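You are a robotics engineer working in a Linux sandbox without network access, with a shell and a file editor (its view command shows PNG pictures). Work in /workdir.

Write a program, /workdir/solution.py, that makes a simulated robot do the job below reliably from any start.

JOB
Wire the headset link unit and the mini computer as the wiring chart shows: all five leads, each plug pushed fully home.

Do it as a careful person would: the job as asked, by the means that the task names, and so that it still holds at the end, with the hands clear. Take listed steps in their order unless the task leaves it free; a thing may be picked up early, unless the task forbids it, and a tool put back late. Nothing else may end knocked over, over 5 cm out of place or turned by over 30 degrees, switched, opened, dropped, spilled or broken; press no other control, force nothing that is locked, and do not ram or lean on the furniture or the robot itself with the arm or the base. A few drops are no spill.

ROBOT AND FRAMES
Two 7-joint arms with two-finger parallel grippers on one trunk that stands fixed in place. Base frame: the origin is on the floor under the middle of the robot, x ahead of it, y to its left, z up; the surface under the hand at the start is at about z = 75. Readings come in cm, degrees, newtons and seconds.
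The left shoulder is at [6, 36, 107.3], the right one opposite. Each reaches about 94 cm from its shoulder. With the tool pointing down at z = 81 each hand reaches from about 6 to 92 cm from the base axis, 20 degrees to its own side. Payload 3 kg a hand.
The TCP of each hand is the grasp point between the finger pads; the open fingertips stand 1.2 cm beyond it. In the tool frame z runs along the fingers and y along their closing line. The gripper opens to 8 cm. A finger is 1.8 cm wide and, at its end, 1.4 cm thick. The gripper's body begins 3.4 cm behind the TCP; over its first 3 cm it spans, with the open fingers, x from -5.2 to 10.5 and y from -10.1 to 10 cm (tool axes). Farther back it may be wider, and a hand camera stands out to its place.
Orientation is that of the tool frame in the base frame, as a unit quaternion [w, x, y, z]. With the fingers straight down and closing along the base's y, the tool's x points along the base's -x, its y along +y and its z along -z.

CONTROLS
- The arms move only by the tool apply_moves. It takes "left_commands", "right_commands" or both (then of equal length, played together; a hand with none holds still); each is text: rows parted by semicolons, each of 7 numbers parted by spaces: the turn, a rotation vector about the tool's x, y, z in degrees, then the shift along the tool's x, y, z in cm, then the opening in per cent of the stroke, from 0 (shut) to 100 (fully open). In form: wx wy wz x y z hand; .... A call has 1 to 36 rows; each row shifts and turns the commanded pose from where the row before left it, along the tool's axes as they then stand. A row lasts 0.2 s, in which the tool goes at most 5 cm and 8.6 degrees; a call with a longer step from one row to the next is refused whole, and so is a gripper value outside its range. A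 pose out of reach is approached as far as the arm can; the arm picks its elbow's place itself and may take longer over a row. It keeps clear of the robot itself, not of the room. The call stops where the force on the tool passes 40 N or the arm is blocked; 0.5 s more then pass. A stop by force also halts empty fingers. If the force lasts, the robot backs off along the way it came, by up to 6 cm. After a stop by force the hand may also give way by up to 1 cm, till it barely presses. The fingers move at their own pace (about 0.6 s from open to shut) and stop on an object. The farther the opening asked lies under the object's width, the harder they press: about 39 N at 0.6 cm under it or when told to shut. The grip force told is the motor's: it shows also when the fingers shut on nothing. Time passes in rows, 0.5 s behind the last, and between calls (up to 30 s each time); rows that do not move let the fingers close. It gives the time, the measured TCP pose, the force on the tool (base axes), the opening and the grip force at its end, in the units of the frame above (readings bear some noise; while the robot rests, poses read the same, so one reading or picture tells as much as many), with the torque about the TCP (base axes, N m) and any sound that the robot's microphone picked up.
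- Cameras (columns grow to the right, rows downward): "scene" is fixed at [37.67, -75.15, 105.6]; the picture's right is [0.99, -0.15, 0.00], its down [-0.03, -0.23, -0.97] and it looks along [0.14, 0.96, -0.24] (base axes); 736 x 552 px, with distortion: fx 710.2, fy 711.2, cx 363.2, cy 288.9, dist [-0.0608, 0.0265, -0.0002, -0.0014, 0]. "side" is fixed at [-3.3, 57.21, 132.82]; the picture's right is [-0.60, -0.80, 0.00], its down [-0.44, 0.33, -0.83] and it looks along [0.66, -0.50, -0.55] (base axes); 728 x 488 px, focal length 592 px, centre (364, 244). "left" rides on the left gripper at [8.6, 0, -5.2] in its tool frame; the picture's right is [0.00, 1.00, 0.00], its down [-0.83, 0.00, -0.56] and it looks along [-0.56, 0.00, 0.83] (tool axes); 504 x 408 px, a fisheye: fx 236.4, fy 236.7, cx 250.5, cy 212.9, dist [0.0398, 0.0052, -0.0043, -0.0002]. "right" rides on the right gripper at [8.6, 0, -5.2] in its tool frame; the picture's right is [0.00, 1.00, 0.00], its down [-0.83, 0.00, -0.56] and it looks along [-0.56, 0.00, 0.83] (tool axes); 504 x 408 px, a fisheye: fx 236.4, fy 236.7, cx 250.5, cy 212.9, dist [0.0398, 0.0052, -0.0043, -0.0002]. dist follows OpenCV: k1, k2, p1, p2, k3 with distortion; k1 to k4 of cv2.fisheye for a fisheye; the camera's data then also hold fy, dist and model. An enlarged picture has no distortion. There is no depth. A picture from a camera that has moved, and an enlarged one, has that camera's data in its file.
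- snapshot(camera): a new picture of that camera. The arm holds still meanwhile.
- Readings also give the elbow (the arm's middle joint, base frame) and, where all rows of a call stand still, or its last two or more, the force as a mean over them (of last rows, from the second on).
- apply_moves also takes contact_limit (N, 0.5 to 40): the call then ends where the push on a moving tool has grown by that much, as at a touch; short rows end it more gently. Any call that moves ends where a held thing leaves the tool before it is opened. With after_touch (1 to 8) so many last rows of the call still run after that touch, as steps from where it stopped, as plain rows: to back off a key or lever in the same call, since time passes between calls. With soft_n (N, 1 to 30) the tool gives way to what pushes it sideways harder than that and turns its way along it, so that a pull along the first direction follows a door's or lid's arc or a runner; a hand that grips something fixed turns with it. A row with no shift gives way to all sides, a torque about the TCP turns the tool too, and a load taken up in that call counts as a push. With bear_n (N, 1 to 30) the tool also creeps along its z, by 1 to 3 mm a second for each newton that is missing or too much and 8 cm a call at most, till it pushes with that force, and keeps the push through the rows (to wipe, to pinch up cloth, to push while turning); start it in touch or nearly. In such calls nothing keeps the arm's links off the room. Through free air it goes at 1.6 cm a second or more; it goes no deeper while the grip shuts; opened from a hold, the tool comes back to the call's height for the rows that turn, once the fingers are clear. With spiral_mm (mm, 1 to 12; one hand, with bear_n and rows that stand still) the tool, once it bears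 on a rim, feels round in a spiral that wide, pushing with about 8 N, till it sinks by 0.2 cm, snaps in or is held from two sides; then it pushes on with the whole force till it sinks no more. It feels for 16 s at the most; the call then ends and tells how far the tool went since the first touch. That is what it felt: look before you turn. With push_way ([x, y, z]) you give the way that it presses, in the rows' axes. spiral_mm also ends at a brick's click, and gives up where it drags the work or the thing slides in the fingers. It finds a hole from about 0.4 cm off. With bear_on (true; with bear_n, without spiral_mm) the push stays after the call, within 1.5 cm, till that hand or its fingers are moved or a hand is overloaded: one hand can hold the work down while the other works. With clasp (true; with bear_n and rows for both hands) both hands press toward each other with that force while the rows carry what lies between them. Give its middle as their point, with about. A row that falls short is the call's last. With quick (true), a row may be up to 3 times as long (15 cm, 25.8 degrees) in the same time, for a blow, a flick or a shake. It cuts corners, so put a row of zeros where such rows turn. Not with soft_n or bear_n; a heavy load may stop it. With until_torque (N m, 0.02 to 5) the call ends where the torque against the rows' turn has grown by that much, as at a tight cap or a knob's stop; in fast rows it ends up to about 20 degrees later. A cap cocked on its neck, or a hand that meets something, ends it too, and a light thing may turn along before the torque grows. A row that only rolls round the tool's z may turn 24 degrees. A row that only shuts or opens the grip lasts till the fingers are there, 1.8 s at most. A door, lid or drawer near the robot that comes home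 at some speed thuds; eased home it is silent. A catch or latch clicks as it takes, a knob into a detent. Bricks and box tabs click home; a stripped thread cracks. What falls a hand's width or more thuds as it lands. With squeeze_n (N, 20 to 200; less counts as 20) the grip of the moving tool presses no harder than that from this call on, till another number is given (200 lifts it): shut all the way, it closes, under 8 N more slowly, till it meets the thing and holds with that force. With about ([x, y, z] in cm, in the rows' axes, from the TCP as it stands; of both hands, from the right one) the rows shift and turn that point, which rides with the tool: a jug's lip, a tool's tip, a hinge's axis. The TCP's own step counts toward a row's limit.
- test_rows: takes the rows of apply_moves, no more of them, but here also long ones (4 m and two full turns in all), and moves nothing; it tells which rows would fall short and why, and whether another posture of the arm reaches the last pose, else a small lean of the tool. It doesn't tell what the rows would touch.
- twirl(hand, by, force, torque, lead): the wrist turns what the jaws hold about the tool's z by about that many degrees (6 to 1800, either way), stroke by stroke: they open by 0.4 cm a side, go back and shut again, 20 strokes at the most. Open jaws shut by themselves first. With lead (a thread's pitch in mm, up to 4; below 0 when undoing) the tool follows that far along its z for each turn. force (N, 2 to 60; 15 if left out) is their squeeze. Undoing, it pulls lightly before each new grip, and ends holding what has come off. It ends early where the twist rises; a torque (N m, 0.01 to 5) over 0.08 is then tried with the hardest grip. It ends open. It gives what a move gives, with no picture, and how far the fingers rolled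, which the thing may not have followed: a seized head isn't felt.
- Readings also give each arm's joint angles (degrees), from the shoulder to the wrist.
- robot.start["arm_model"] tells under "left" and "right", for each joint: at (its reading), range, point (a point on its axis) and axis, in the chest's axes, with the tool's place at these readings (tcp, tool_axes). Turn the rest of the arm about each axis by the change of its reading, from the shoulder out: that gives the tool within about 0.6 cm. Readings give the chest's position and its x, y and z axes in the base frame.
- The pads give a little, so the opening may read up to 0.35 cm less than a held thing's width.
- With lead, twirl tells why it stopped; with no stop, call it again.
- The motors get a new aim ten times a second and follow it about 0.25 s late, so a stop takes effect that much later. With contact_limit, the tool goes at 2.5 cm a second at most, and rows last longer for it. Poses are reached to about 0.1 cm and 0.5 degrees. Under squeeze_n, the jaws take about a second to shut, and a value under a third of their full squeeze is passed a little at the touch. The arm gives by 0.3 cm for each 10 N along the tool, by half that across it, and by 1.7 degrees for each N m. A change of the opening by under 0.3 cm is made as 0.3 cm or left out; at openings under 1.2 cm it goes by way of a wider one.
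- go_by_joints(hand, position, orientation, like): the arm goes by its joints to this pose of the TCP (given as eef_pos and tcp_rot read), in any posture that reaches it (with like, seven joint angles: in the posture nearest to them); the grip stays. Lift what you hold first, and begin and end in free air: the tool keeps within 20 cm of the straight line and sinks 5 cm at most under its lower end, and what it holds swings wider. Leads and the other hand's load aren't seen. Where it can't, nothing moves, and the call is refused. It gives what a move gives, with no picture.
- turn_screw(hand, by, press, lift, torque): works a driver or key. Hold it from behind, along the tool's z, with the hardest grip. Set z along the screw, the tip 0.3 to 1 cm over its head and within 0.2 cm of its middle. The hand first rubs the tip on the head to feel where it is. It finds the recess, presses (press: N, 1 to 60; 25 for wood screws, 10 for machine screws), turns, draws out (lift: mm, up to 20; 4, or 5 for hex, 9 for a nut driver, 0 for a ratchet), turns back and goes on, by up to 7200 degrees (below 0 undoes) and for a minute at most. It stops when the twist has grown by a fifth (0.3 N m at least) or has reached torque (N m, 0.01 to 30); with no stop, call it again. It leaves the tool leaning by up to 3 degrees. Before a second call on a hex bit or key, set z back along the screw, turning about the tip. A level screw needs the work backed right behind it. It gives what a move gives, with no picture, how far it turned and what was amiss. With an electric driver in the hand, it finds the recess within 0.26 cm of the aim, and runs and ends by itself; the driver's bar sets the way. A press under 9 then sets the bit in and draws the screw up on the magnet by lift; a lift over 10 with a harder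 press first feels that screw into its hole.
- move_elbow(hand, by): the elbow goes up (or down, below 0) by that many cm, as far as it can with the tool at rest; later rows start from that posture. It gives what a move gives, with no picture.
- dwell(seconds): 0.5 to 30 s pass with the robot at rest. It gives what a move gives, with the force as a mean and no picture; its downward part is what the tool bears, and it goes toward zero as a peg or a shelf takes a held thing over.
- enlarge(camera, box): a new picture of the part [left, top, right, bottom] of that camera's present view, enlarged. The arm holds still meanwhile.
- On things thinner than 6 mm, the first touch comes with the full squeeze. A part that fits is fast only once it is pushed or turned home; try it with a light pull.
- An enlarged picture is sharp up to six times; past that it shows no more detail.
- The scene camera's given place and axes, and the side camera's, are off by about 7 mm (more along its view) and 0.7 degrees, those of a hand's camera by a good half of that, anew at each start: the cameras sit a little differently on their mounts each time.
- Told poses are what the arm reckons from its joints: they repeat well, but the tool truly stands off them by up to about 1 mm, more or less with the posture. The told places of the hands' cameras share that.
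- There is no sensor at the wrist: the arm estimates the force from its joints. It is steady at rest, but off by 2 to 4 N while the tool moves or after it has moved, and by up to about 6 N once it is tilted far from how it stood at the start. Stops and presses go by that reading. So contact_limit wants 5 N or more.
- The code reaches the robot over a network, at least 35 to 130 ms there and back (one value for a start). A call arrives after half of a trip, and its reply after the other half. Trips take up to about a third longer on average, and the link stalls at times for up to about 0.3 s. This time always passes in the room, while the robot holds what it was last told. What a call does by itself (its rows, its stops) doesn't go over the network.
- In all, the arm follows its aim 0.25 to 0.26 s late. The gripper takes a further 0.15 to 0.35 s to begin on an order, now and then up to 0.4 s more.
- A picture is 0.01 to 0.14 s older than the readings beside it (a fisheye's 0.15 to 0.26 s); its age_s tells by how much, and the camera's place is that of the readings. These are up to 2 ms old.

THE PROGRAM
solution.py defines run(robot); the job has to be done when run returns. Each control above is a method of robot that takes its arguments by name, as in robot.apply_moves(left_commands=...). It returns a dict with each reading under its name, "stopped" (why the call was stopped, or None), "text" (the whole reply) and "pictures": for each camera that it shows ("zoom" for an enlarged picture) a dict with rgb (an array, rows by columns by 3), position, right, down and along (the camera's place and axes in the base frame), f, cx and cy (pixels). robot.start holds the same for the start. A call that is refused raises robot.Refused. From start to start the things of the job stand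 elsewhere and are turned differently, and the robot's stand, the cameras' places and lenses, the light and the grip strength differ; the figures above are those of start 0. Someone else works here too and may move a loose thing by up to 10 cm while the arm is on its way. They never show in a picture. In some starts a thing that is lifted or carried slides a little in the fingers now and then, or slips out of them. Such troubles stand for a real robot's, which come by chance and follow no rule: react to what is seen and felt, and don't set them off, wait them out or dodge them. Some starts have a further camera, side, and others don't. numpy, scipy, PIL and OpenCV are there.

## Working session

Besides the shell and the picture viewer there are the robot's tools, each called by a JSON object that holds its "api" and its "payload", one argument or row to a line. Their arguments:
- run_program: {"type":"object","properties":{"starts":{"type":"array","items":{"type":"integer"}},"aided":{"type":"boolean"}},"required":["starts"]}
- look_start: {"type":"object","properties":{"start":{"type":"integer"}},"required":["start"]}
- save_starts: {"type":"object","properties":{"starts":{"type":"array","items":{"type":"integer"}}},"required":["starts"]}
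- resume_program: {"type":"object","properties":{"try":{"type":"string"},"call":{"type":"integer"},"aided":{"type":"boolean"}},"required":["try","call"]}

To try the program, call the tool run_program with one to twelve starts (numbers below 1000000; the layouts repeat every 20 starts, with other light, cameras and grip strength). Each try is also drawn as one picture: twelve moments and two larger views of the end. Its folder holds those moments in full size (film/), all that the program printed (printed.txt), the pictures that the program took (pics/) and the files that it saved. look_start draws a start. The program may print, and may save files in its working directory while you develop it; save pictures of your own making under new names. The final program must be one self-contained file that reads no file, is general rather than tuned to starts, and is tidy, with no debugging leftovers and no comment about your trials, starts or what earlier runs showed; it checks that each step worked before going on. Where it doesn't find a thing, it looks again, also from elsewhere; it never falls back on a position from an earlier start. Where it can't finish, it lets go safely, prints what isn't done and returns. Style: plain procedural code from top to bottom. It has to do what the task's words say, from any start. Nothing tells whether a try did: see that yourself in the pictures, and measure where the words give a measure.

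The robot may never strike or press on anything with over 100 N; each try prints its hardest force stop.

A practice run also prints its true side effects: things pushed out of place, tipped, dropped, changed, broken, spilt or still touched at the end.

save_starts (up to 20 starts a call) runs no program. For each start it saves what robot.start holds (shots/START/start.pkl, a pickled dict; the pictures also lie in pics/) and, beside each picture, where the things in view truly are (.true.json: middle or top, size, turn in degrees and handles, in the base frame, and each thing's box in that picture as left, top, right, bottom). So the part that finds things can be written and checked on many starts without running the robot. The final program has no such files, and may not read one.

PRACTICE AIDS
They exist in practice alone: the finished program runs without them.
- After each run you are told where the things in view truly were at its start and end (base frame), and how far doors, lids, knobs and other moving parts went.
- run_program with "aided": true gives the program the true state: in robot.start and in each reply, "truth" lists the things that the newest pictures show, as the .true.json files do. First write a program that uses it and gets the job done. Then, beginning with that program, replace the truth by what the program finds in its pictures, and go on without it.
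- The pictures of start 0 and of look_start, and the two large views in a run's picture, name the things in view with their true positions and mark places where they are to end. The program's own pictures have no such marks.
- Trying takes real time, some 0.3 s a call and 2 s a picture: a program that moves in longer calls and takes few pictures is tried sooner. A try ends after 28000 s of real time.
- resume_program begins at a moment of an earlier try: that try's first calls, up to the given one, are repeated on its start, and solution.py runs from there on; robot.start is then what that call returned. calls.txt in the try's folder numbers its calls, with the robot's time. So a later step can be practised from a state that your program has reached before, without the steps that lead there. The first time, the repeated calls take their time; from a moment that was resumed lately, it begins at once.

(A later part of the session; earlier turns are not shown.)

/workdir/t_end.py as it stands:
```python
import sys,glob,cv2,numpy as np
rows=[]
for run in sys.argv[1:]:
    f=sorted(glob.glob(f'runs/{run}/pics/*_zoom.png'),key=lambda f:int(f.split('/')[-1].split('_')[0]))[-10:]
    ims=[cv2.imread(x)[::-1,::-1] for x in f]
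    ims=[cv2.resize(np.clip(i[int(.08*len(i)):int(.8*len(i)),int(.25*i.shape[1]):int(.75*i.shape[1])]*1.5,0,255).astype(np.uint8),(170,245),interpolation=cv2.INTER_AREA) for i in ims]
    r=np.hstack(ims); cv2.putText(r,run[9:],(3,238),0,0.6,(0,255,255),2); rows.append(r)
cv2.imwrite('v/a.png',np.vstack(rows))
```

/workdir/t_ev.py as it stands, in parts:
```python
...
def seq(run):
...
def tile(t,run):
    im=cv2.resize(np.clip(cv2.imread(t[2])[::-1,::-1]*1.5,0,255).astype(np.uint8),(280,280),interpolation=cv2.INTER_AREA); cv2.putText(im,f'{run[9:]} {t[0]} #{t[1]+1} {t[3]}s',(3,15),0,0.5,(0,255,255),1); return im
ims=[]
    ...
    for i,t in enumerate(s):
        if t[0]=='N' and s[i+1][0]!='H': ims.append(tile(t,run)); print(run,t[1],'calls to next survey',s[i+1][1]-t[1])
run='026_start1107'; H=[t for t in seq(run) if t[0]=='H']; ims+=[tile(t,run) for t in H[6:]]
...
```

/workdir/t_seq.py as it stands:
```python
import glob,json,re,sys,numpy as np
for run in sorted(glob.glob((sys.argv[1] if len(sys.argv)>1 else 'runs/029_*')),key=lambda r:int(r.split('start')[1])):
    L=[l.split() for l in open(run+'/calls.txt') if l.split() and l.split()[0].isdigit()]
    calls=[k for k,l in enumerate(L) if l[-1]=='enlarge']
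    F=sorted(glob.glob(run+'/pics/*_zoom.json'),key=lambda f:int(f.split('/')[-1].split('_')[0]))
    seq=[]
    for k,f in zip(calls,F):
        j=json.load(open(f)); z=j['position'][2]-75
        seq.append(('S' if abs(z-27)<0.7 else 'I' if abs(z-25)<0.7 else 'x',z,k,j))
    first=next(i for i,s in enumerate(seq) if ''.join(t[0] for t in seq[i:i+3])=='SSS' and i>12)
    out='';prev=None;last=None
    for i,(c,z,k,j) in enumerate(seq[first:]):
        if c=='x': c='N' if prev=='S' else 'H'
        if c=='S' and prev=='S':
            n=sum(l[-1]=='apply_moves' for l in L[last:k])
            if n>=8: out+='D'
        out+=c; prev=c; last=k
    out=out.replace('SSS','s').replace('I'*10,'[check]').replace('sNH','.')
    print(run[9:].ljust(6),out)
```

{"api": "run_program", "payload": {
  "starts": [7000,7101,7202,7303,7404,7505,7606,7707,7808,7909]
}}

```text
start 7000: the program ran to its end; ended at 579 s after 428 calls; force stops 0; side effects: none; picture: runs/042_start7000/film.png
truly, at the start (base frame, cm): red lead middle [38.8, 37.4, 75.2]; red plug middle [49.9, 38.6, 75.6], turned -100.0 degrees; red plug middle [48.9, 32.5, 75.6], turned -100.0 degrees; purple lead middle [44.6, 17.9, 75.4]; purple plug middle [53.6, 24.7, 75.6], turned -67.0 degrees; purple plug middle [55.7, 18.9, 75.6], turned -69.0 degrees; blue lead middle [48.5, 13.5, 75.3]; blue plug middle [59.6, 12.8, 75.5], turned -109.0 degrees; blue plug middle [57.6, 6.9, 75.5], turned -109.0 degrees; yellow lead middle [38.1, -1.4, 75.4]; yellow plug middle [49.4, 0.2, 75.7], turned -94.0 degrees; yellow plug middle [48.7, -5.7, 75.7], turned -98.0 degrees; green lead middle [41.8, -9.4, 75.3]; green plug middle [52.7, -12.7, 75.6], turned -121.0 degrees; green plug middle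 [49.6, -18.0, 75.6], turned -123.0 degrees; sorter panel middle [61.0, -42.6, 81.1], turned 0.0 degrees
truly, at the end (base frame, cm): red lead middle [54.4, 32.0, 77.2]; red plug middle [64.9, 36.5, 79.2], turned -90.0 degrees; red plug middle [65.0, 27.6, 79.2], turned -90.0 degrees; purple lead middle [54.5, 17.3, 77.2]; purple plug middle [64.9, 23.0, 79.2], turned -90.0 degrees; purple plug middle [64.9, 11.5, 79.2], turned -89.0 degrees; blue lead middle [54.5, 12.7, 77.3]; blue plug middle [64.9, 18.4, 79.2], turned -90.0 degrees; blue plug middle [64.9, 7.1, 79.2], turned -90.0 degrees; yellow lead middle [54.5, -7.3, 77.2]; yellow plug middle [65.1, -1.7, 79.2], turned -90.0 degrees; yellow plug middle [65.2, -13.0, 79.2], turned -90.0 degrees; green lead middle [55.5, -15.9, 77.2]; green plug middle [65.2, -6.1, 79.2], turned -90.0 degrees; green plug middle [65.2, -25.8, 79.2], turned -90.0 degrees; sorter panel middle [61.0, -42.6, 81.1], turned 0.0 degrees
All five leads are plugged home.

start 7101: the program ran to its end; ended at 629 s after 453 calls; force stops 0; side effects: none; picture: runs/042_start7101/film.png
truly, at the start (base frame, cm): red lead middle [49.7, 19.6, 75.3]; red plug middle [59.0, 25.8, 75.6], turned -73.0 degrees; red plug middle [60.9, 19.9, 75.6], turned -73.0 degrees; purple lead middle [44.5, 9.9, 75.3]; purple plug middle [54.7, 14.6, 75.6], turned -81.0 degrees; purple plug middle [55.6, 8.5, 75.6], turned -81.0 degrees; blue lead middle [50.9, -7.9, 75.3]; blue plug middle [58.7, 0.2, 75.5], turned -60.0 degrees; blue plug middle [61.8, -5.1, 75.5], turned -60.0 degrees; yellow lead middle [53.0, -19.5, 75.3]; yellow plug middle [60.4, -11.5, 75.7], turned -60.0 degrees; yellow plug middle [63.5, -16.9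, 75.7], turned -60.0 degrees; green lead middle [35.4, -19.3, 75.1]; green plug middle [46.3, -15.9, 75.6], turned -89.0 degrees; green plug middle [46.5, -22.1, 75.6], turned -89.0 degrees; sorter panel middle [61.0, -52.6, 81.1], turned 0.0 degrees
truly, at the end (base frame, cm): red lead middle [54.4, 22.0, 77.3]; red plug middle [65.0, 26.5, 79.2], turned -90.0 degrees; red plug middle [65.0, 17.6, 79.2], turned -90.0 degrees; purple lead middle [54.5, 7.2, 77.2]; purple plug middle [64.9, 13.0, 79.2], turned -89.0 degrees; purple plug middle [64.9, 1.5, 79.2], turned -90.0 degrees; blue lead middle [54.5, 2.8, 77.4]; blue plug middle [64.9, 8.4, 79.2], turned -90.0 degrees; blue plug middle [64.9, -2.9, 79.2], turned -90.0 degrees; yellow lead middle [55.0, -17.3, 77.0]; yellow plug middle [65.2, -11.7, 79.2], turned -90.0 degrees; yellow plug middle [65.2, -23.0, 79.2], turned -90.0 degrees; green lead middle [55.4, -25.9, 77.4]; green plug middle [65.2, -16.1, 79.2], turned -90.0 degrees; green plug middle [65.2, -35.8, 79.2], turned -90.0 degrees; sorter panel middle [61.0, -52.6, 81.1], turned 0.0 degrees
All five leads are plugged home.

start 7202: the program ran to its end; ended at 645 s after 470 calls; force stops 0; side effects: none; picture: runs/042_start7202/film.png
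truly, at the start (base frame, cm): red lead middle [39.0, 30.4, 75.3]; red plug middle [49.7, 33.9, 75.6], turned -88.0 degrees; red plug middle [49.9, 27.7, 75.6], turned -88.0 degrees; purple lead middle [45.7, 13.6, 75.3]; purple plug middle [53.4, 21.5, 75.6], turned -62.0 degrees; purple plug middle [56.8, 16.3, 75.6], turned -60.0 degrees; blue lead middle [38.0, 8.6, 75.4]; blue plug middle [48.1, 13.5, 75.6], turned -78.0 degrees; blue plug middle [49.1, 7.5, 75.5], turned -81.0 degrees; yellow lead middle [40.2, -9.8, 75.3]; yellow plug middle [49.4, -3.1, 75.7], turned -70.0 degrees; yellow plug middle [51.5, -8.9, 75.7], turned -70.0 degrees; green lead middle [33.6, -19.1, 75.2]; green plug middle [45.0, -17.6, 75.6], turned -98.0 degrees; green plug middle [44.1, -23.8, 75.6], turned -98.0 degrees; wiring chart middle [81.4, 7.3, 92.8], turned -87.0 degrees
truly, at the end (base frame, cm): red lead middle [49.4, 32.2, 77.2]; red plug middle [60.0, 36.5, 79.2], turned -90.0 degrees; red plug middle [60.0, 27.6, 79.2], turned -90.0 degrees; purple lead middle [49.6, 17.2, 77.2]; purple plug middle [59.9, 23.0, 79.2], turned -90.0 degrees; purple plug middle [59.9, 11.5, 79.2], turned -90.0 degrees; blue lead middle [49.5, 13.0, 77.4]; blue plug middle [59.9, 18.4, 79.2], turned -90.0 degrees; blue plug middle [59.9, 7.1, 79.2], turned -90.0 degrees; yellow lead middle [49.5, -7.3, 77.1]; yellow plug middle [60.2, -1.7, 79.2], turned -90.0 degrees; yellow plug middle [60.1, -12.9, 79.2], turned -90.0 degrees; green lead middle [50.4, -15.9, 77.5]; green plug middle [60.2, -6.1, 79.2], turned -90.0 degrees; green plug middle [60.2, -25.8, 79.2], turned -90.0 degrees; sorter panel middle [56.0, -42.6, 81.1], turned 0.0 degrees
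All five leads are plugged home.

start 7303: the program ran to its end; ended at 554 s after 403 calls; force stops 0; side effects: none; picture: runs/042_start7303/film.png
truly, at the start (base frame, cm): red lead middle [42.6, 27.5, 75.3]; red plug middle [53.8, 29.0, 75.6], turned -98.0 degrees; red plug middle [52.9, 22.8, 75.6], turned -98.0 degrees; purple lead middle [38.2, 11.9, 75.3]; purple plug middle [49.3, 13.9, 75.6], turned -96.0 degrees; purple plug middle [48.7, 7.7, 75.6], turned -96.0 degrees; blue lead middle [44.6, -10.9, 75.9]; blue plug middle [55.7, -10.1, 75.5], turned -103.0 degrees; blue plug middle [54.3, -16.2, 75.5], turned -103.0 degrees; yellow lead middle [34.1, -7.0, 75.3]; yellow plug middle [45.4, -8.6, 75.7], turned -114.0 degrees; yellow plug middle [42.9, -14.2, 75.7], turned -114.0 degrees; green lead middle [32.2, -22.7, 75.2]; green plug middle [43.7, -22.0, 75.6], turned -102.0 degrees; green plug middle [42.4, -28.0, 75.6], turned -102.0 degrees; sorter panel middle [56.0, -52.6, 81.1], turned 0.0 degrees
truly, at the end (base frame, cm): red lead middle [49.4, 22.0, 77.2]; red plug middle [60.0, 26.5, 79.2], turned -90.0 degrees; red plug middle [60.0, 17.6, 79.2], turned -90.0 degrees; purple lead middle [49.5, 7.3, 77.2]; purple plug middle [59.9, 13.0, 79.2], turned -90.0 degrees; purple plug middle [59.9, 1.5, 79.2], turned -90.0 degrees; blue lead middle [49.6, 2.6, 77.7]; blue plug middle [59.9, 8.4, 79.2], turned -90.0 degrees; blue plug middle [59.9, -2.9, 79.2], turned -90.0 degrees; yellow lead middle [49.5, -17.3, 77.2]; yellow plug middle [60.1, -11.7, 79.2], turned -90.0 degrees; yellow plug middle [60.2, -23.0, 79.2], turned -90.0 degrees; green lead middle [50.5, -25.9, 77.2]; green plug middle [60.2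, -16.1, 79.2], turned -90.0 degrees; green plug middle [60.2, -35.8, 79.2], turned -90.0 degrees; sorter panel middle [56.0, -52.6, 81.1], turned 0.0 degrees
All five leads are plugged home.

start 7404: the program ran to its end; ended at 608 s after 449 calls; force stops 0; side effects: none; picture: runs/042_start7404/film.png
truly, at the start (base frame, cm): red lead middle [28.8, 31.2, 75.2]; red plug middle [39.4, 35.1, 75.6], turned -86.0 degrees; red plug middle [39.8, 28.9, 75.6], turned -86.0 degrees; purple lead middle [34.1, 21.7, 75.4]; purple plug middle [45.7, 23.9, 75.6], turned -87.0 degrees; purple plug middle [44.1, 19.1, 75.6], turned -86.0 degrees; blue lead middle [37.0, 14.1, 75.3]; blue plug middle [48.0, 11.7, 75.5], turned -114.0 degrees; blue plug middle [45.0, 6.4, 75.5], turned -120.0 degrees; yellow lead middle [38.5, -13.9, 75.3]; yellow plug middle [47.5, -6.8, 75.7], turned -68.0 degrees; yellow plug middle [49.8, -12.6, 75.7], turned -68.0 degrees; green lead middle [26.9, -15.4, 75.2]; green plug middle [38.4, -13.6, 75.7], turned -94.0 degrees; green plug middle [37.5, -19.5, 75.6], turned -96.0 degrees; wiring chart middle [76.1, 4.8, 92.8], turned -82.0 degrees
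truly, at the end (base frame, cm): red lead middle [44.4, 32.1, 77.2]; red plug middle [55.0, 36.5, 79.2], turned -90.0 degrees; red plug middle [55.0, 27.6, 79.2], turned -90.0 degrees; purple lead middle [44.6, 17.4, 77.2]; purple plug middle [54.9, 23.0, 79.2], turned -90.0 degrees; purple plug middle [54.9, 11.5, 79.2], turned -90.0 degrees; blue lead middle [44.5, 12.6, 77.3]; blue plug middle [54.9, 18.4, 79.2], turned -90.0 degrees; blue plug middle [54.9, 7.1, 79.2], turned -90.0 degrees; yellow lead middle [44.5, -7.3, 77.1]; yellow plug middle [55.1, -1.7, 79.2], turned -90.0 degrees; yellow plug middle [55.1, -13.0, 79.2], turned -90.0 degrees; green lead middle [45.4, -16.0, 77.5]; green plug middle [55.2, -6.1, 79.2], turned -90.0 degrees; green plug middle [55.2, -25.8, 79.2], turned -90.0 degrees; sorter panel middle [51.0, -42.7, 81.1], turned 0.0 degrees
All five leads are plugged home.

start 7505: the program ran to its end; ended at 614 s after 452 calls; force stops 0; side effects: none; picture: runs/042_start7505/film.png
truly, at the start (base frame, cm): red lead middle [28.6, 19.4, 75.2]; red plug middle [35.3, 28.4, 75.6], turned -53.0 degrees; red plug middle [39.1, 23.5, 75.6], turned -53.0 degrees; purple lead middle [38.9, 14.3, 75.4]; purple plug middle [49.0, 19.2, 75.6], turned -77.0 degrees; purple plug middle [50.0, 13.7, 75.6], turned -79.0 degrees; blue lead middle [39.7, 7.5, 75.4]; blue plug middle [50.9, 6.4, 75.5], turned -111.0 degrees; blue plug middle [48.5, 0.6, 75.5], turned -112.0 degrees; yellow lead middle [32.9, -3.2, 75.3]; yellow plug middle [44.2, -5.2, 75.7], turned -116.0 degrees; yellow plug middle [41.5, -10.8, 75.7], turned -116.0 degrees; green lead middle [33.5, -30.2, 75.3]; green plug middle [41.5, -21.9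, 75.6], turned -60.0 degrees; green plug middle [44.6, -27.3, 75.6], turned -60.0 degrees; wiring chart middle [77.0, 10.9, 92.8], turned -98.0 degrees
truly, at the end (base frame, cm): red lead middle [44.4, 27.1, 77.3]; red plug middle [54.9, 31.5, 79.2], turned -90.0 degrees; red plug middle [55.0, 22.6, 79.2], turned -90.0 degrees; purple lead middle [44.5, 12.2, 77.3]; purple plug middle [54.9, 18.0, 79.2], turned -90.0 degrees; purple plug middle [54.9, 6.5, 79.2], turned -90.0 degrees; blue lead middle [44.6, 8.0, 77.2]; blue plug middle [54.9, 13.4, 79.2], turned -90.0 degrees; blue plug middle [54.9, 2.1, 79.2], turned -90.0 degrees; yellow lead middle [44.5, -12.3, 77.1]; yellow plug middle [55.1, -6.7, 79.2], turned -90.0 degrees; yellow plug middle [55.1, -18.0, 79.2], turned -91.0 degrees; green lead middle [45.3, -20.9, 77.5]; green plug middle [55.2, -11.1, 79.2], turned -90.0 degrees; green plug middle [55.2, -30.8, 79.2], turned -90.0 degrees; sorter panel middle [51.0, -47.7, 81.1], turned 0.0 degrees
All five leads are plugged home.

start 7606: the program ran to its end; ended at 557 s after 402 calls; force stops 0; side effects: none; picture: runs/042_start7606/film.png
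truly, at the start (base frame, cm): red lead middle [39.8, 19.8, 75.3]; red plug middle [51.1, 20.1, 75.6], turned -105.0 degrees; red plug middle [49.5, 14.1, 75.6], turned -105.0 degrees; purple lead middle [25.1, 2.3, 75.1]; purple plug middle [33.6, 9.6, 75.6], turned -65.0 degrees; purple plug middle [36.2, 4.0, 75.6], turned -65.0 degrees; blue lead middle [39.7, -9.0, 75.2]; blue plug middle [48.3, -8.7, 75.5], turned -74.0 degrees; blue plug middle [50.0, -14.6, 75.5], turned -74.0 degrees; yellow lead middle [28.7, -8.6, 75.3]; yellow plug middle [39.5, -12.1, 75.7], turned -124.0 degrees; yellow plug middle [36.1, -17.3, 75.7], turned -124.0 degrees; green lead middle [36.5, -27.6, 75.3]; green plug middle [47.8, -25.6, 75.6], turned -96.0 degrees; green plug middle [47.2, -31.8, 75.6], turned -96.0 degrees; wiring chart middle [76.6, -2.0, 92.8], turned -95.0 degrees
truly, at the end (base frame, cm): red lead middle [44.4, 22.1, 77.2]; red plug middle [55.0, 26.5, 79.2], turned -90.0 degrees; red plug middle [55.0, 17.6, 79.2], turned -90.0 degrees; purple lead middle [44.6, 7.3, 77.1]; purple plug middle [54.9, 13.0, 79.2], turned -90.0 degrees; purple plug middle [54.9, 1.5, 79.2], turned -90.0 degrees; blue lead middle [45.6, 6.2, 77.7]; blue plug middle [54.9, 8.4, 79.2], turned -90.0 degrees; blue plug middle [54.9, -2.9, 79.2], turned -90.0 degrees; yellow lead middle [44.5, -17.4, 77.2]; yellow plug middle [55.2, -11.7, 79.2], turned -90.0 degrees; yellow plug middle [55.2, -23.0, 79.2], turned -90.0 degrees; green lead middle [45.5, -25.9, 77.2]; green plug middle [55.2, -16.1, 79.2], turned -90.0 degrees; green plug middle [55.2, -35.8, 79.2], turned -90.0 degrees; sorter panel middle [51.0, -52.6, 81.1], turned 0.0 degrees
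All five leads are plugged home.

start 7707: the program ran to its end; ended at 657 s after 486 calls; force stops 0; side effects: none; picture: runs/042_start7707/film.png
truly, at the start (base frame, cm): red lead middle [43.3, 21.6, 75.3]; red plug middle [52.7, 27.8, 75.6], turned -72.0 degrees; red plug middle [54.6, 21.9, 75.6], turned -72.0 degrees; purple lead middle [39.6, 2.5, 75.2]; purple plug middle [50.7, 4.1, 75.6], turned -98.0 degrees; purple plug middle [49.9, -2.1, 75.6], turned -98.0 degrees; blue lead middle [48.5, -1.6, 75.3]; blue plug middle [58.1, 4.8, 75.5], turned -80.0 degrees; blue plug middle [59.2, -1.3, 75.5], turned -80.0 degrees; yellow lead middle [50.3, -18.3, 75.3]; yellow plug middle [58.7, -10.6, 75.7], turned -64.0 degrees; yellow plug middle [61.5, -16.1, 75.7], turned -65.0 degrees; green lead middle [46.3, -26.6, 75.4]; green plug middle [57.5, -25.8, 75.6], turned -97.0 degrees; green plug middle [57.0, -28.0, 75.6], turned -86.0 degrees; sorter panel middle [61.0, -52.6, 81.1], turned 0.0 degrees
truly, at the end (base frame, cm): red lead middle [54.4, 22.0, 77.2]; red plug middle [65.0, 26.5, 79.2], turned -90.0 degrees; red plug middle [65.0, 17.6, 79.2], turned -90.0 degrees; purple lead middle [54.6, 7.2, 77.2]; purple plug middle [64.9, 13.0, 79.2], turned -90.0 degrees; purple plug middle [64.9, 1.5, 79.2], turned -90.0 degrees; blue lead middle [54.7, 1.7, 77.2]; blue plug middle [64.9, 8.4, 79.2], turned -90.0 degrees; blue plug middle [64.9, -2.9, 79.2], turned -90.0 degrees; yellow lead middle [54.6, -17.3, 77.1]; yellow plug middle [65.2, -11.7, 79.2], turned -90.0 degrees; yellow plug middle [65.1, -23.0, 79.2], turned -90.0 degrees; green lead middle [55.4, -25.9, 77.5]; green plug middle [65.2, -16.1,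 79.2], turned -90.0 degrees; green plug middle [65.2, -35.8, 79.2], turned -90.0 degrees; sorter panel middle [61.0, -52.6, 81.1], turned 0.0 degrees
All five leads are plugged home.

start 7808: the program ran to its end; ended at 567 s after 420 calls; force stops 0; side effects: none; picture: runs/042_start7808/film.png
truly, at the start (base frame, cm): red lead middle [54.3, 35.1, 75.3]; red plug middle [65.4, 33.2, 75.6], turned -116.0 degrees; red plug middle [62.7, 27.6, 75.6], turned -116.0 degrees; purple lead middle [54.8, 9.6, 75.3]; purple plug middle [62.6, 17.6, 75.6], turned -57.0 degrees; purple plug middle [64.9, 13.5, 75.6], turned -55.0 degrees; blue lead middle [56.3, 3.6, 75.4]; blue plug middle [66.9, 7.6, 75.5], turned -85.0 degrees; blue plug middle [67.2, 1.4, 75.5], turned -87.0 degrees; yellow lead middle [49.7, -11.3, 75.3]; yellow plug middle [60.9, -9.1, 75.7], turned -94.0 degrees; yellow plug middle [60.4, -15.3, 75.7], turned -94.0 degrees; green lead middle [50.7, -27.7, 75.3]; green plug middle [58.8, -19.6, 75.6], turned -61.0 degrees; green plug middle [61.8, -25.1, 75.6], turned -61.0 degrees; sorter panel middle [66.0, -47.6, 81.1], turned 0.0 degrees
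truly, at the end (base frame, cm): red lead middle [59.4, 27.0, 77.3]; red plug middle [69.9, 31.5, 79.2], turned -90.0 degrees; red plug middle [70.0, 22.6, 79.2], turned -90.0 degrees; purple lead middle [59.6, 12.3, 77.2]; purple plug middle [69.9, 18.0, 79.2], turned -90.0 degrees; purple plug middle [69.9, 6.5, 79.2], turned -90.0 degrees; blue lead middle [59.5, 7.8, 77.4]; blue plug middle [69.9, 13.4, 79.2], turned -90.0 degrees; blue plug middle [69.9, 2.1, 79.2], turned -90.0 degrees; yellow lead middle [59.5, -12.3, 77.1]; yellow plug middle [70.1, -6.7, 79.2], turned -90.0 degrees; yellow plug middle [70.1, -17.9, 79.2], turned -90.0 degrees; green lead middle [60.4, -20.9, 77.5]; green plug middle [70.2, -11.1, 79.2], turned -90.0 degrees; green plug middle [70.2, -30.8, 79.2], turned -90.0 degrees; sorter panel middle [66.0, -47.6, 81.1], turned 0.0 degrees
All five leads are plugged home.

start 7909: the program ran to its end; ended at 547 s after 403 calls; force stops 0; side effects: none; picture: runs/042_start7909/film.png
truly, at the start (base frame, cm): red lead middle [34.9, 25.1, 75.3]; red plug middle [46.1, 26.1, 75.6], turned -101.0 degrees; red plug middle [44.9, 20.0, 75.6], turned -101.0 degrees; purple lead middle [42.1, 7.1, 75.3]; purple plug middle [51.3, 13.6, 75.6], turned -71.0 degrees; purple plug middle [53.3, 7.7, 75.6], turned -71.0 degrees; blue lead middle [41.3, -7.4, 75.3]; blue plug middle [50.1, -0.4, 75.5], turned -68.0 degrees; blue plug middle [52.5, -6.2, 75.5], turned -68.0 degrees; yellow lead middle [37.6, -19.5, 75.4]; yellow plug middle [48.1, -14.1, 75.7], turned -76.0 degrees; yellow plug middle [48.5, -20.0, 75.8], turned -75.0 degrees; green lead middle [40.4, -25.4, 75.4]; green plug middle [51.8, -25.3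, 75.6], turned -105.0 degrees; green plug middle [50.3, -31.1, 75.6], turned -107.0 degrees; sorter panel middle [56.0, -52.7, 81.1], turned 0.0 degrees
truly, at the end (base frame, cm): red lead middle [49.4, 22.0, 77.2]; red plug middle [60.0, 26.5, 79.2], turned -90.0 degrees; red plug middle [60.0, 17.6, 79.2], turned -90.0 degrees; purple lead middle [49.6, 7.2, 77.2]; purple plug middle [59.9, 13.0, 79.2], turned -90.0 degrees; purple plug middle [59.9, 1.5, 79.2], turned -90.0 degrees; blue lead middle [49.5, 2.8, 77.4]; blue plug middle [59.9, 8.4, 79.2], turned -90.0 degrees; blue plug middle [59.9, -2.9, 79.2], turned -90.0 degrees; yellow lead middle [49.6, -17.3, 77.1]; yellow plug middle [60.1, -11.7, 79.2], turned -90.0 degrees; yellow plug middle [60.1, -23.0, 79.2], turned -90.0 degrees; green lead middle [50.3, -25.9, 77.5]; green plug middle [60.2, -16.1, 79.2], turned -90.0 degrees; green plug middle [60.2, -35.8, 79.2], turned -90.0 degrees; sorter panel middle [56.0, -52.7, 81.1], turned 0.0 degrees
All five leads are plugged home.
```

```bash
cd /workdir && python3 t_seq.py 'runs/04[12]_*' && python3 t_end.py $(ls runs | grep ^041_) && cp v/a.png v/end41.png && python3 t_end.py $(ls runs | grep ^042_) && cp v/a.png v/end42.png && cmp solution.py runs/042_start7909/solution.py && cmp solution.py sol_final4.py && echo unchanged
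```

```text
start6010 s..s..ss..s.sD.s..s[check]
start6111 s..s..s..Hs..s..s[check]
start6212 s..s..s.sD.s..s..s[check]sNs[check]
start6313 s..ss..ssD..s..s..s[check]
start6414 s..s..s..s..s..s[check]
start6515 s..s..s..s.sD.s..s[check]
start6616 sss..s..s..s..s..s[check]
start6717 s..s..s..s..s..s[check]
start6818 s..s..s..s..s..s[check]
start6919 ssD..s..s..s..s..s[check]
start7000 s..s.sD.s..s..s..s[check]
start7101 ssD.s..ss.s..s..ssN..s[check]
start7202 s..ss..s.sDsDsD.s..s..s[check]
start7303 s..s..s..s..s..s[check]
start7404 s..s.sD.s..s..s.sD.s[check]
start7505 ssD..s..ssD..s..s..s[check]
start7606 s..s..s..s..s..s[check]
start7707 s..ss..ssD.sDsD.s..ssD..s[check]
start7808 ssD..s..s..s..s..s[check]
start7909 s..s..s..s..s..Hs[check]
unchanged
```

View /workdir/v/end41.png

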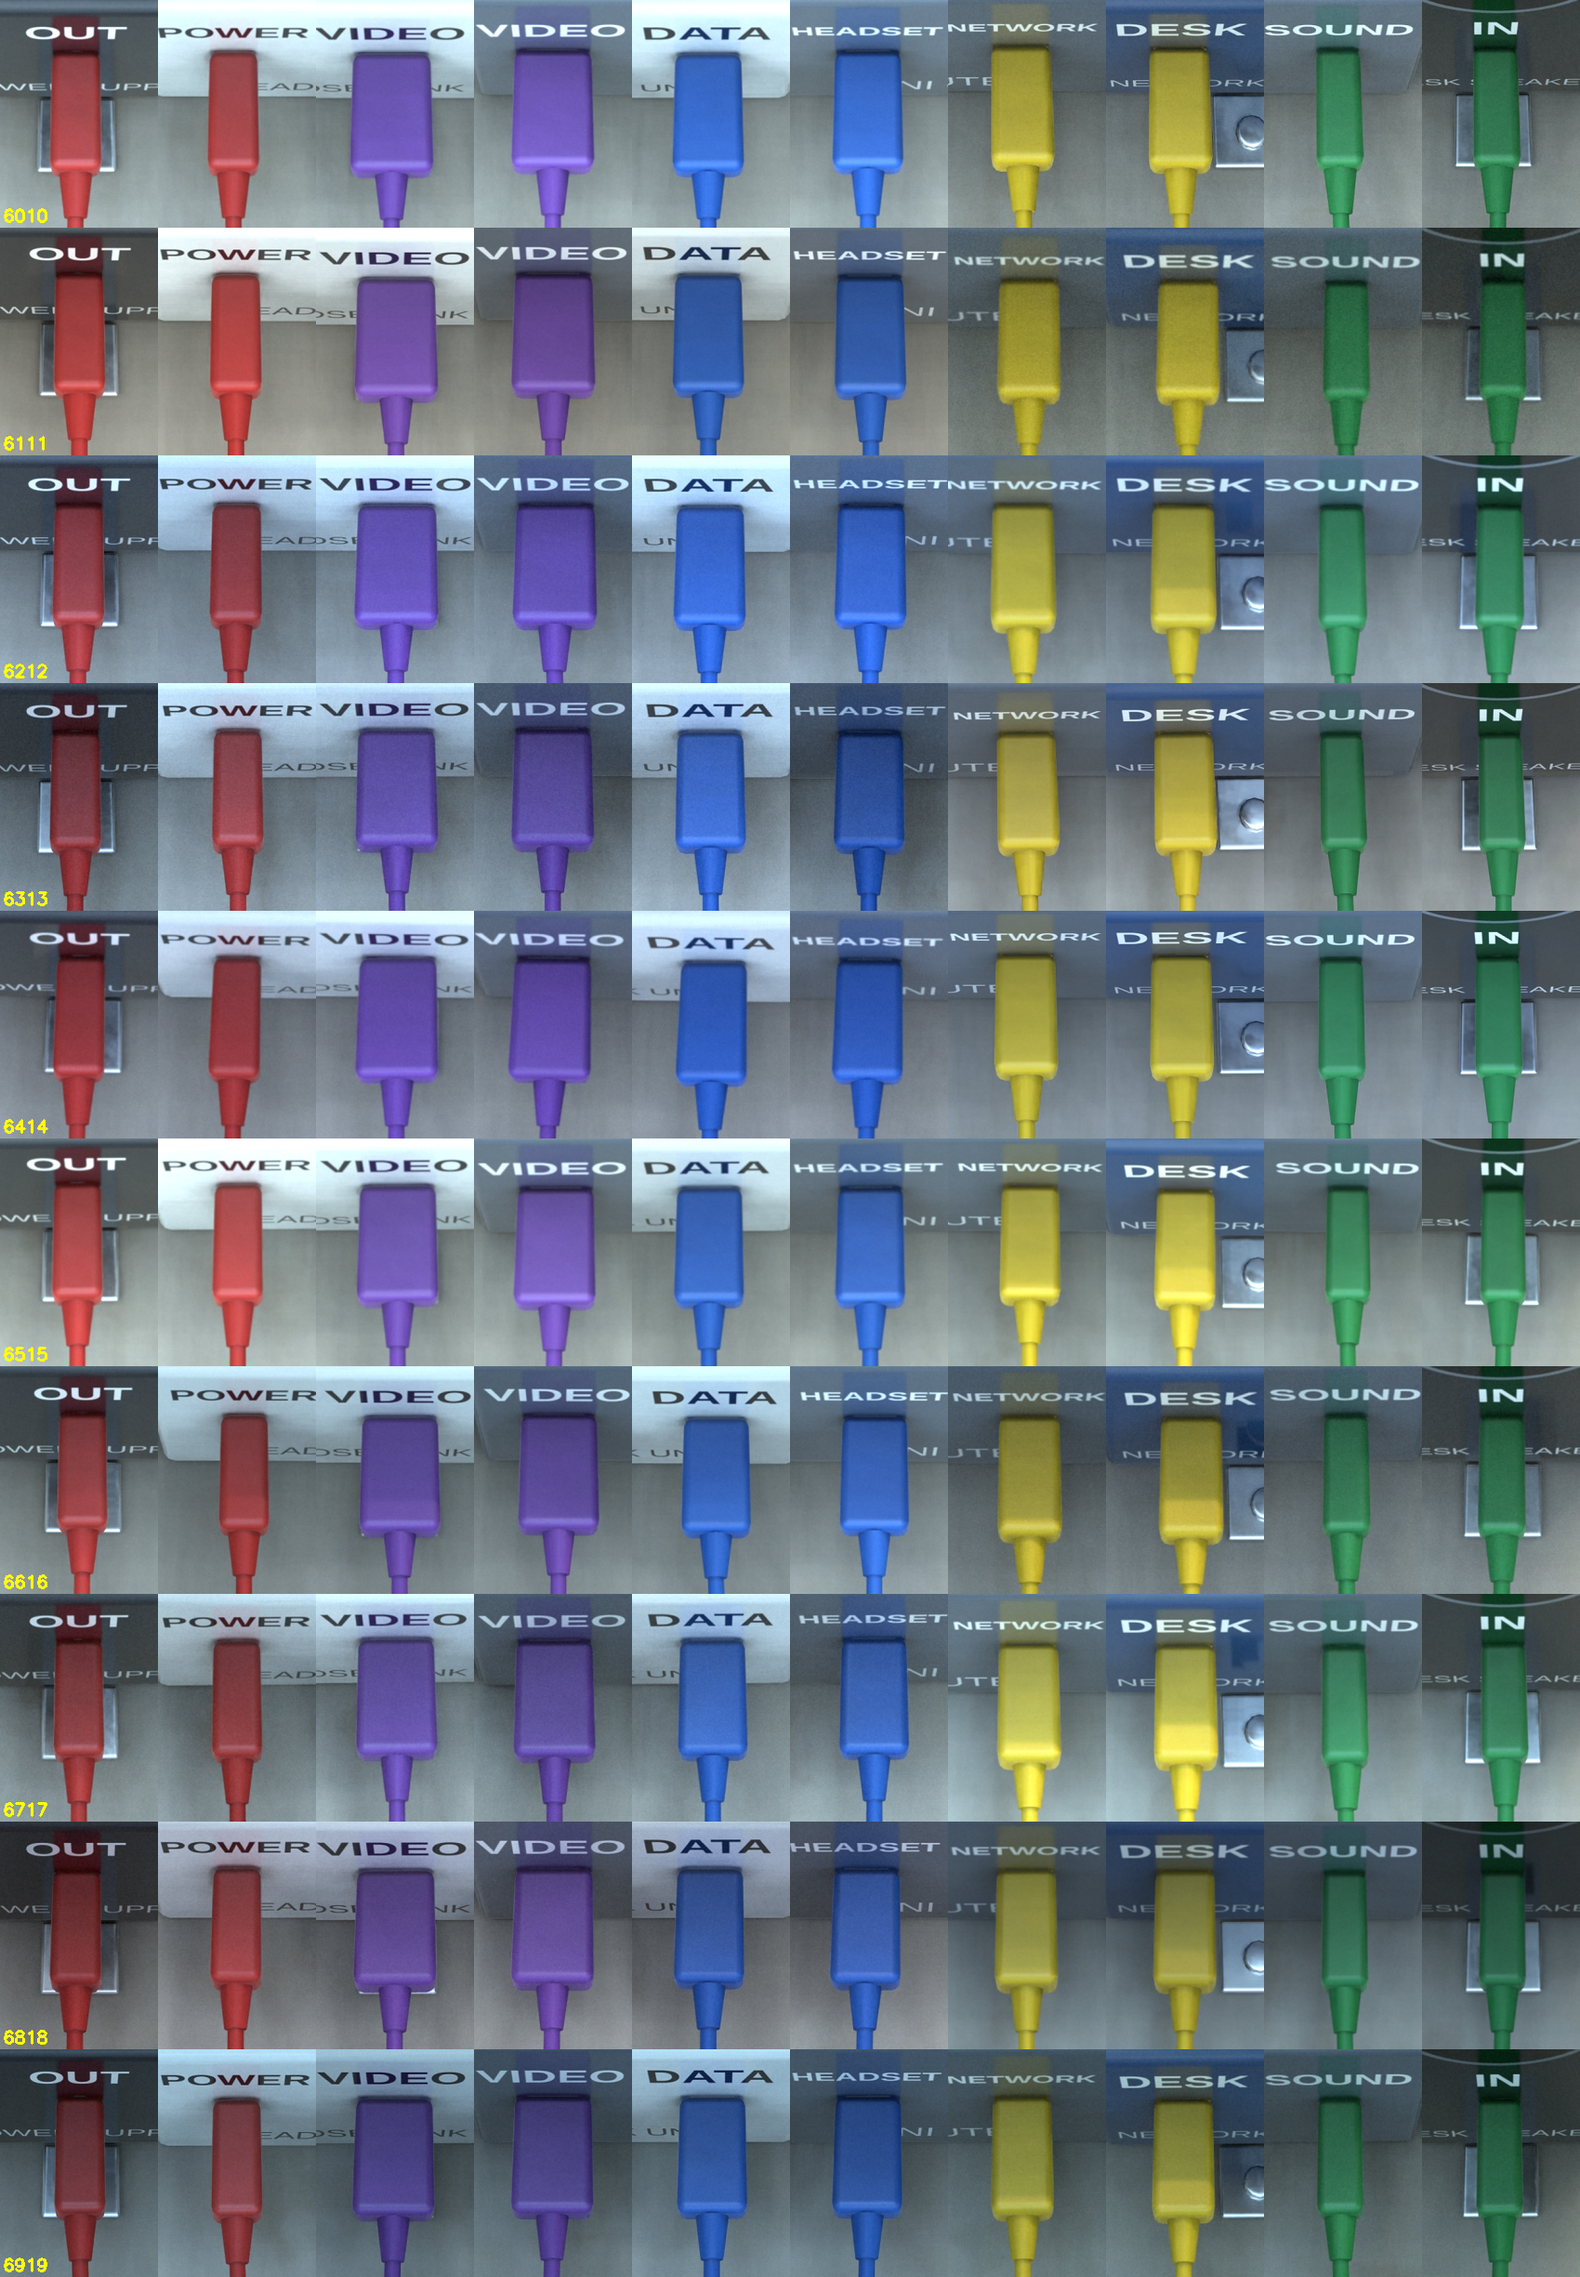

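View /workdir/v/end42.png

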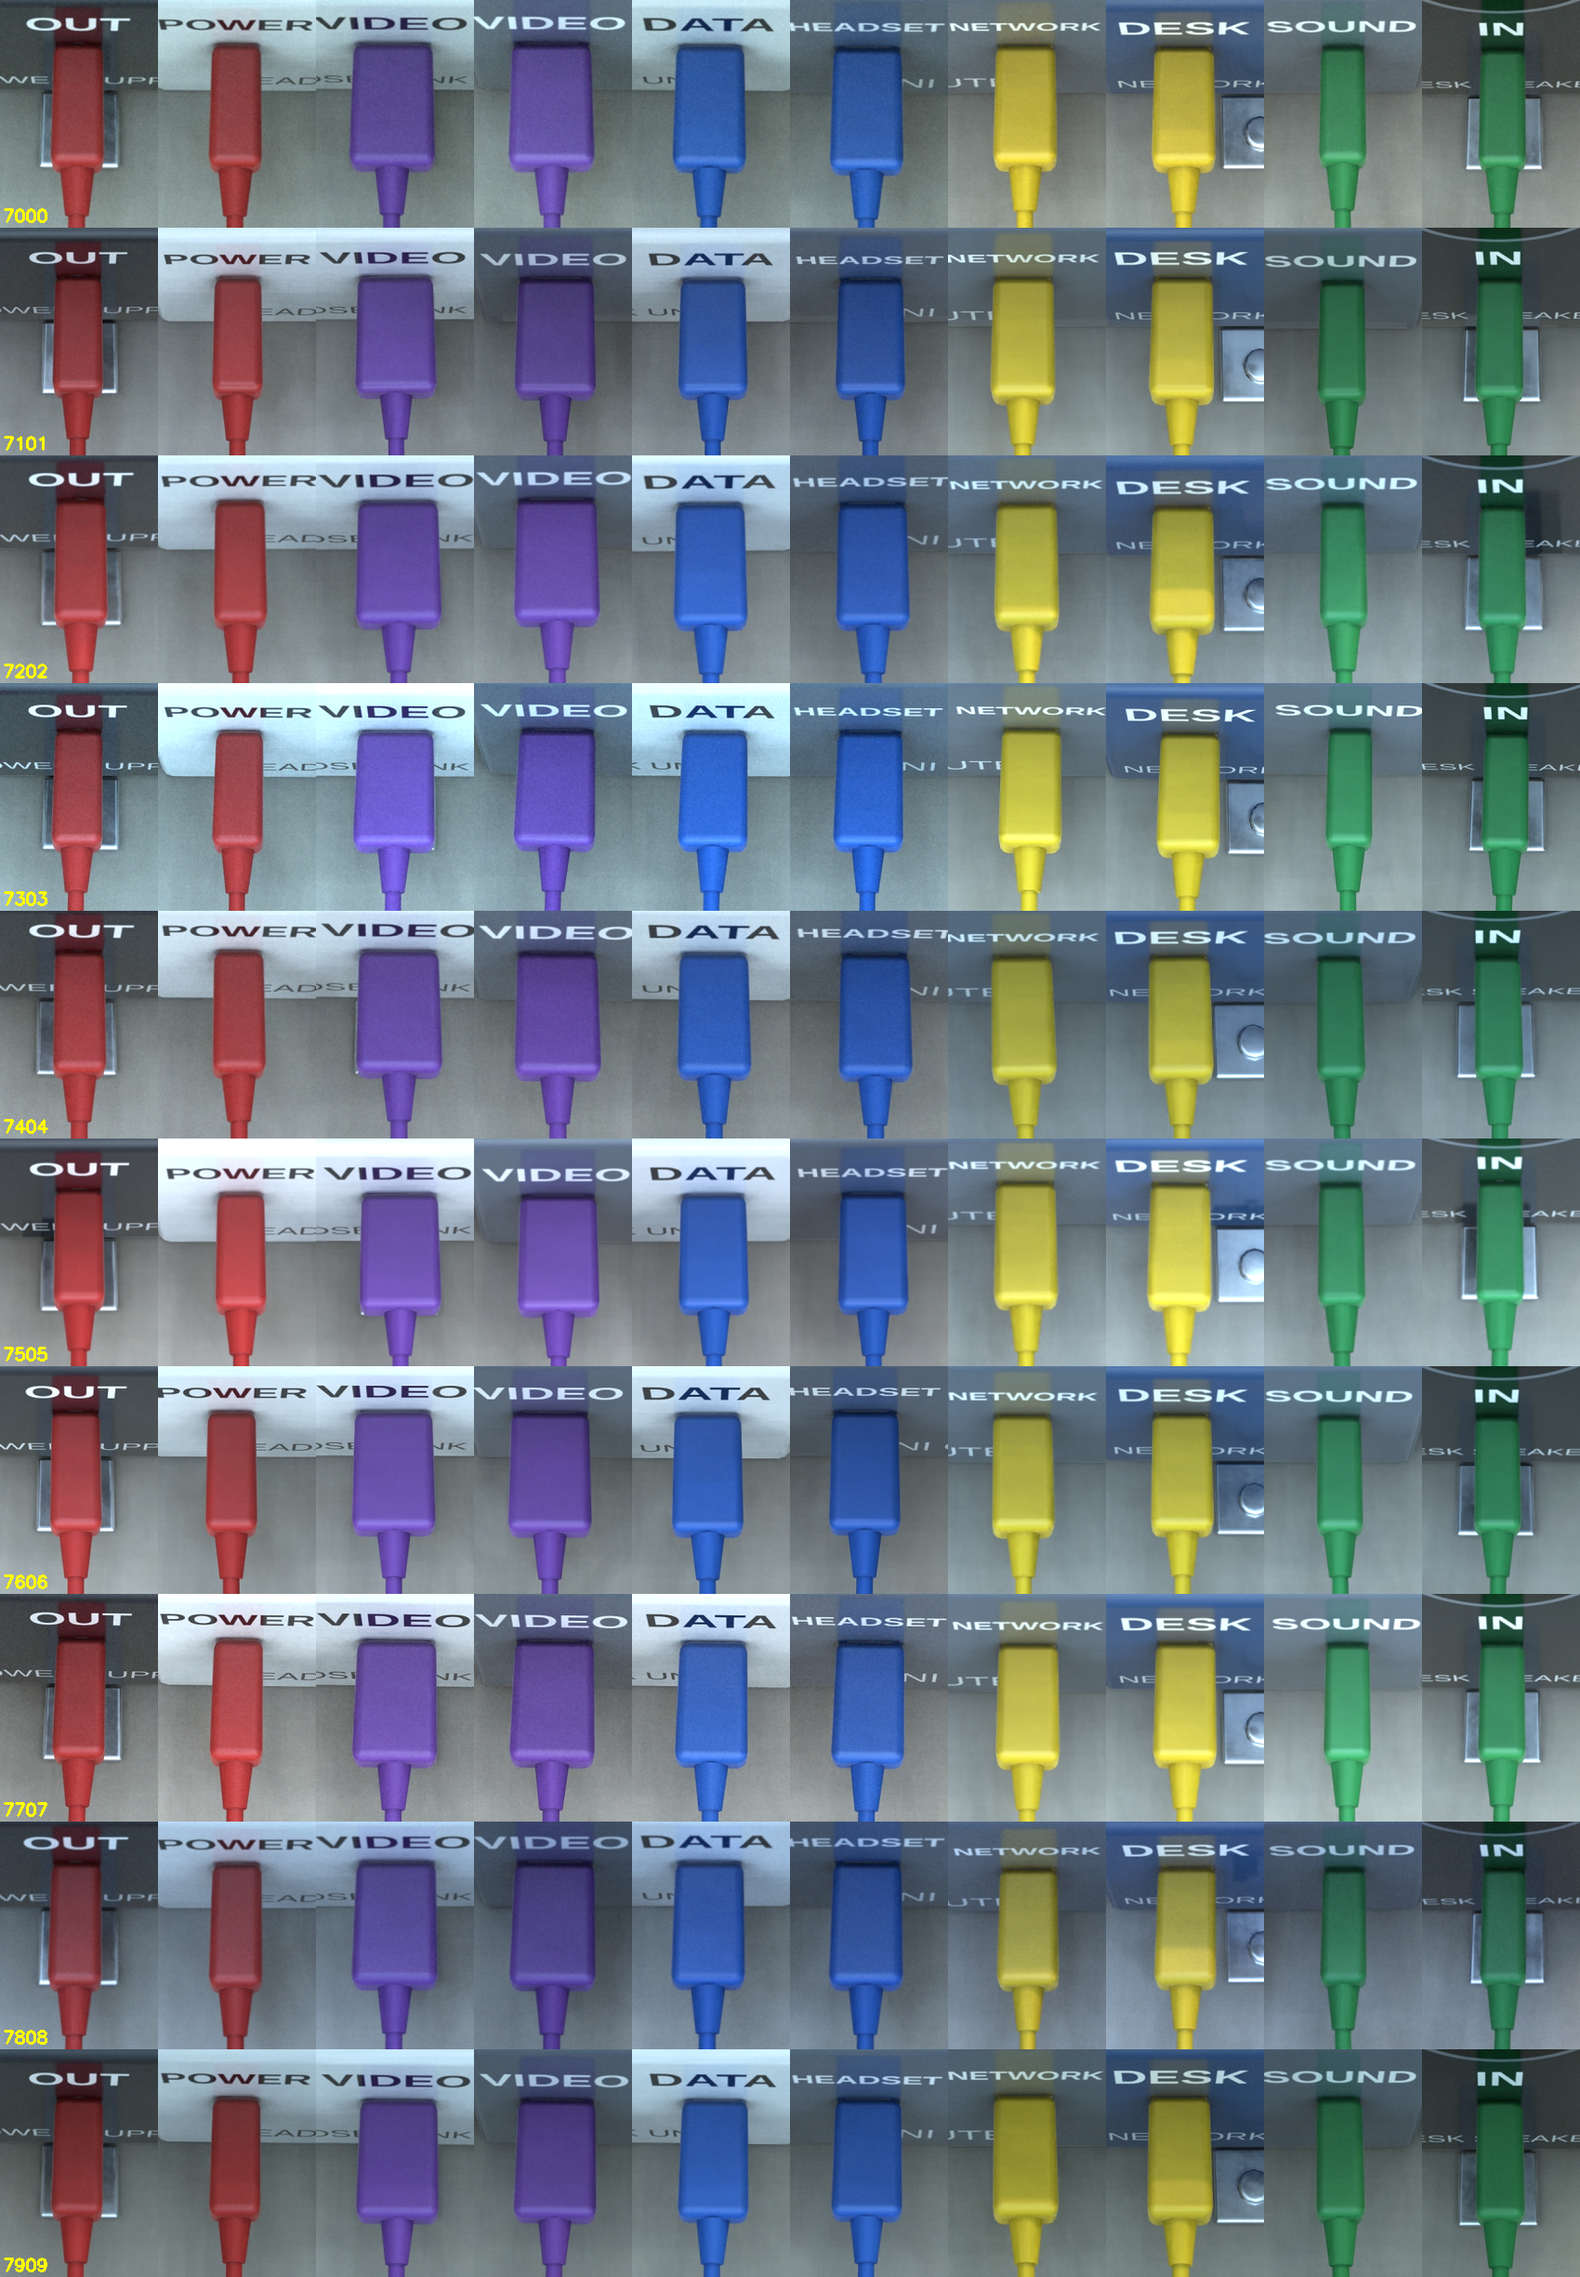

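```bash
cd /workdir && python3 t_seq.py 'runs/04[12]_*' | awk '{d=gsub(/\./,".",$2); D=gsub(/D/,"D",$2); printf "%s picks=%d drags=%d; ", $1,d,D; t+=D; n+=(D>0)} END{print "\ntotal drags",t,"in",n,"tries"}' && python3 - <<'E'
import cv2,numpy as np
exec(open('t_ev.py').read().split('ims=[]')[0])
ims=[]
def T(t,run):
    im=cv2.resize(np.clip(cv2.imread(t[2])[::-1,::-1]*1.5,0,255).astype(np.uint8),(360,360),interpolation=cv2.INTER_AREA)
    cv2.putText(im,f'{run[9:]} {t[0]} #{t[1]+1} {t[3]}s',(3,15),0,0.5,(0,255,255),1); return im
for run in ('041_start6111','042_start7909'):
    s=seq(run)
    for i in range(1,len(s)):
        if s[i][0]=='H' and s[i-1][0]=='H': ims+=[T(s[i-1],run),T(s[i],run)]; print(run,'calls between',s[i][1]-s[i-1][1])
for run in ('042_start7101','041_start6212'):
    s=seq(run)
    for i in range(1,len(s)-1):
        if s[i][0]=='N' and s[i+1][0]!='H':
            print(run,'calls to next survey',s[i+1][1]-s[i][1]); ims+=[T(s[i],run),T(s[i+2],run)]
while len(ims)%4: ims.append(ims[0]*0)
cv2.imwrite('v/a.png',np.vstack([np.hstack(ims[k:k+4]) for k in range(0,len(ims),4)]))
E
```

```text
start6010 picks=10 drags=1; start6111 picks=10 drags=0; start6212 picks=10 drags=1; start6313 picks=10 drags=1; start6414 picks=10 drags=0; start6515 picks=10 drags=1; start6616 picks=10 drags=0; start6717 picks=10 drags=0; start6818 picks=10 drags=0; start6919 picks=10 drags=1; start7000 picks=10 drags=1; start7101 picks=10 drags=1; start7202 picks=10 drags=3; start7303 picks=10 drags=0; start7404 picks=10 drags=2; start7505 picks=10 drags=2; start7606 picks=10 drags=0; start7707 picks=10 drags=4; start7808 picks=10 drags=1; start7909 picks=10 drags=0; 
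total drags 19 in 12 tries
041_start6111 calls between 2
042_start7909 calls between 2
042_start7101 calls to next survey 8
041_start6212 calls to next survey 13
```

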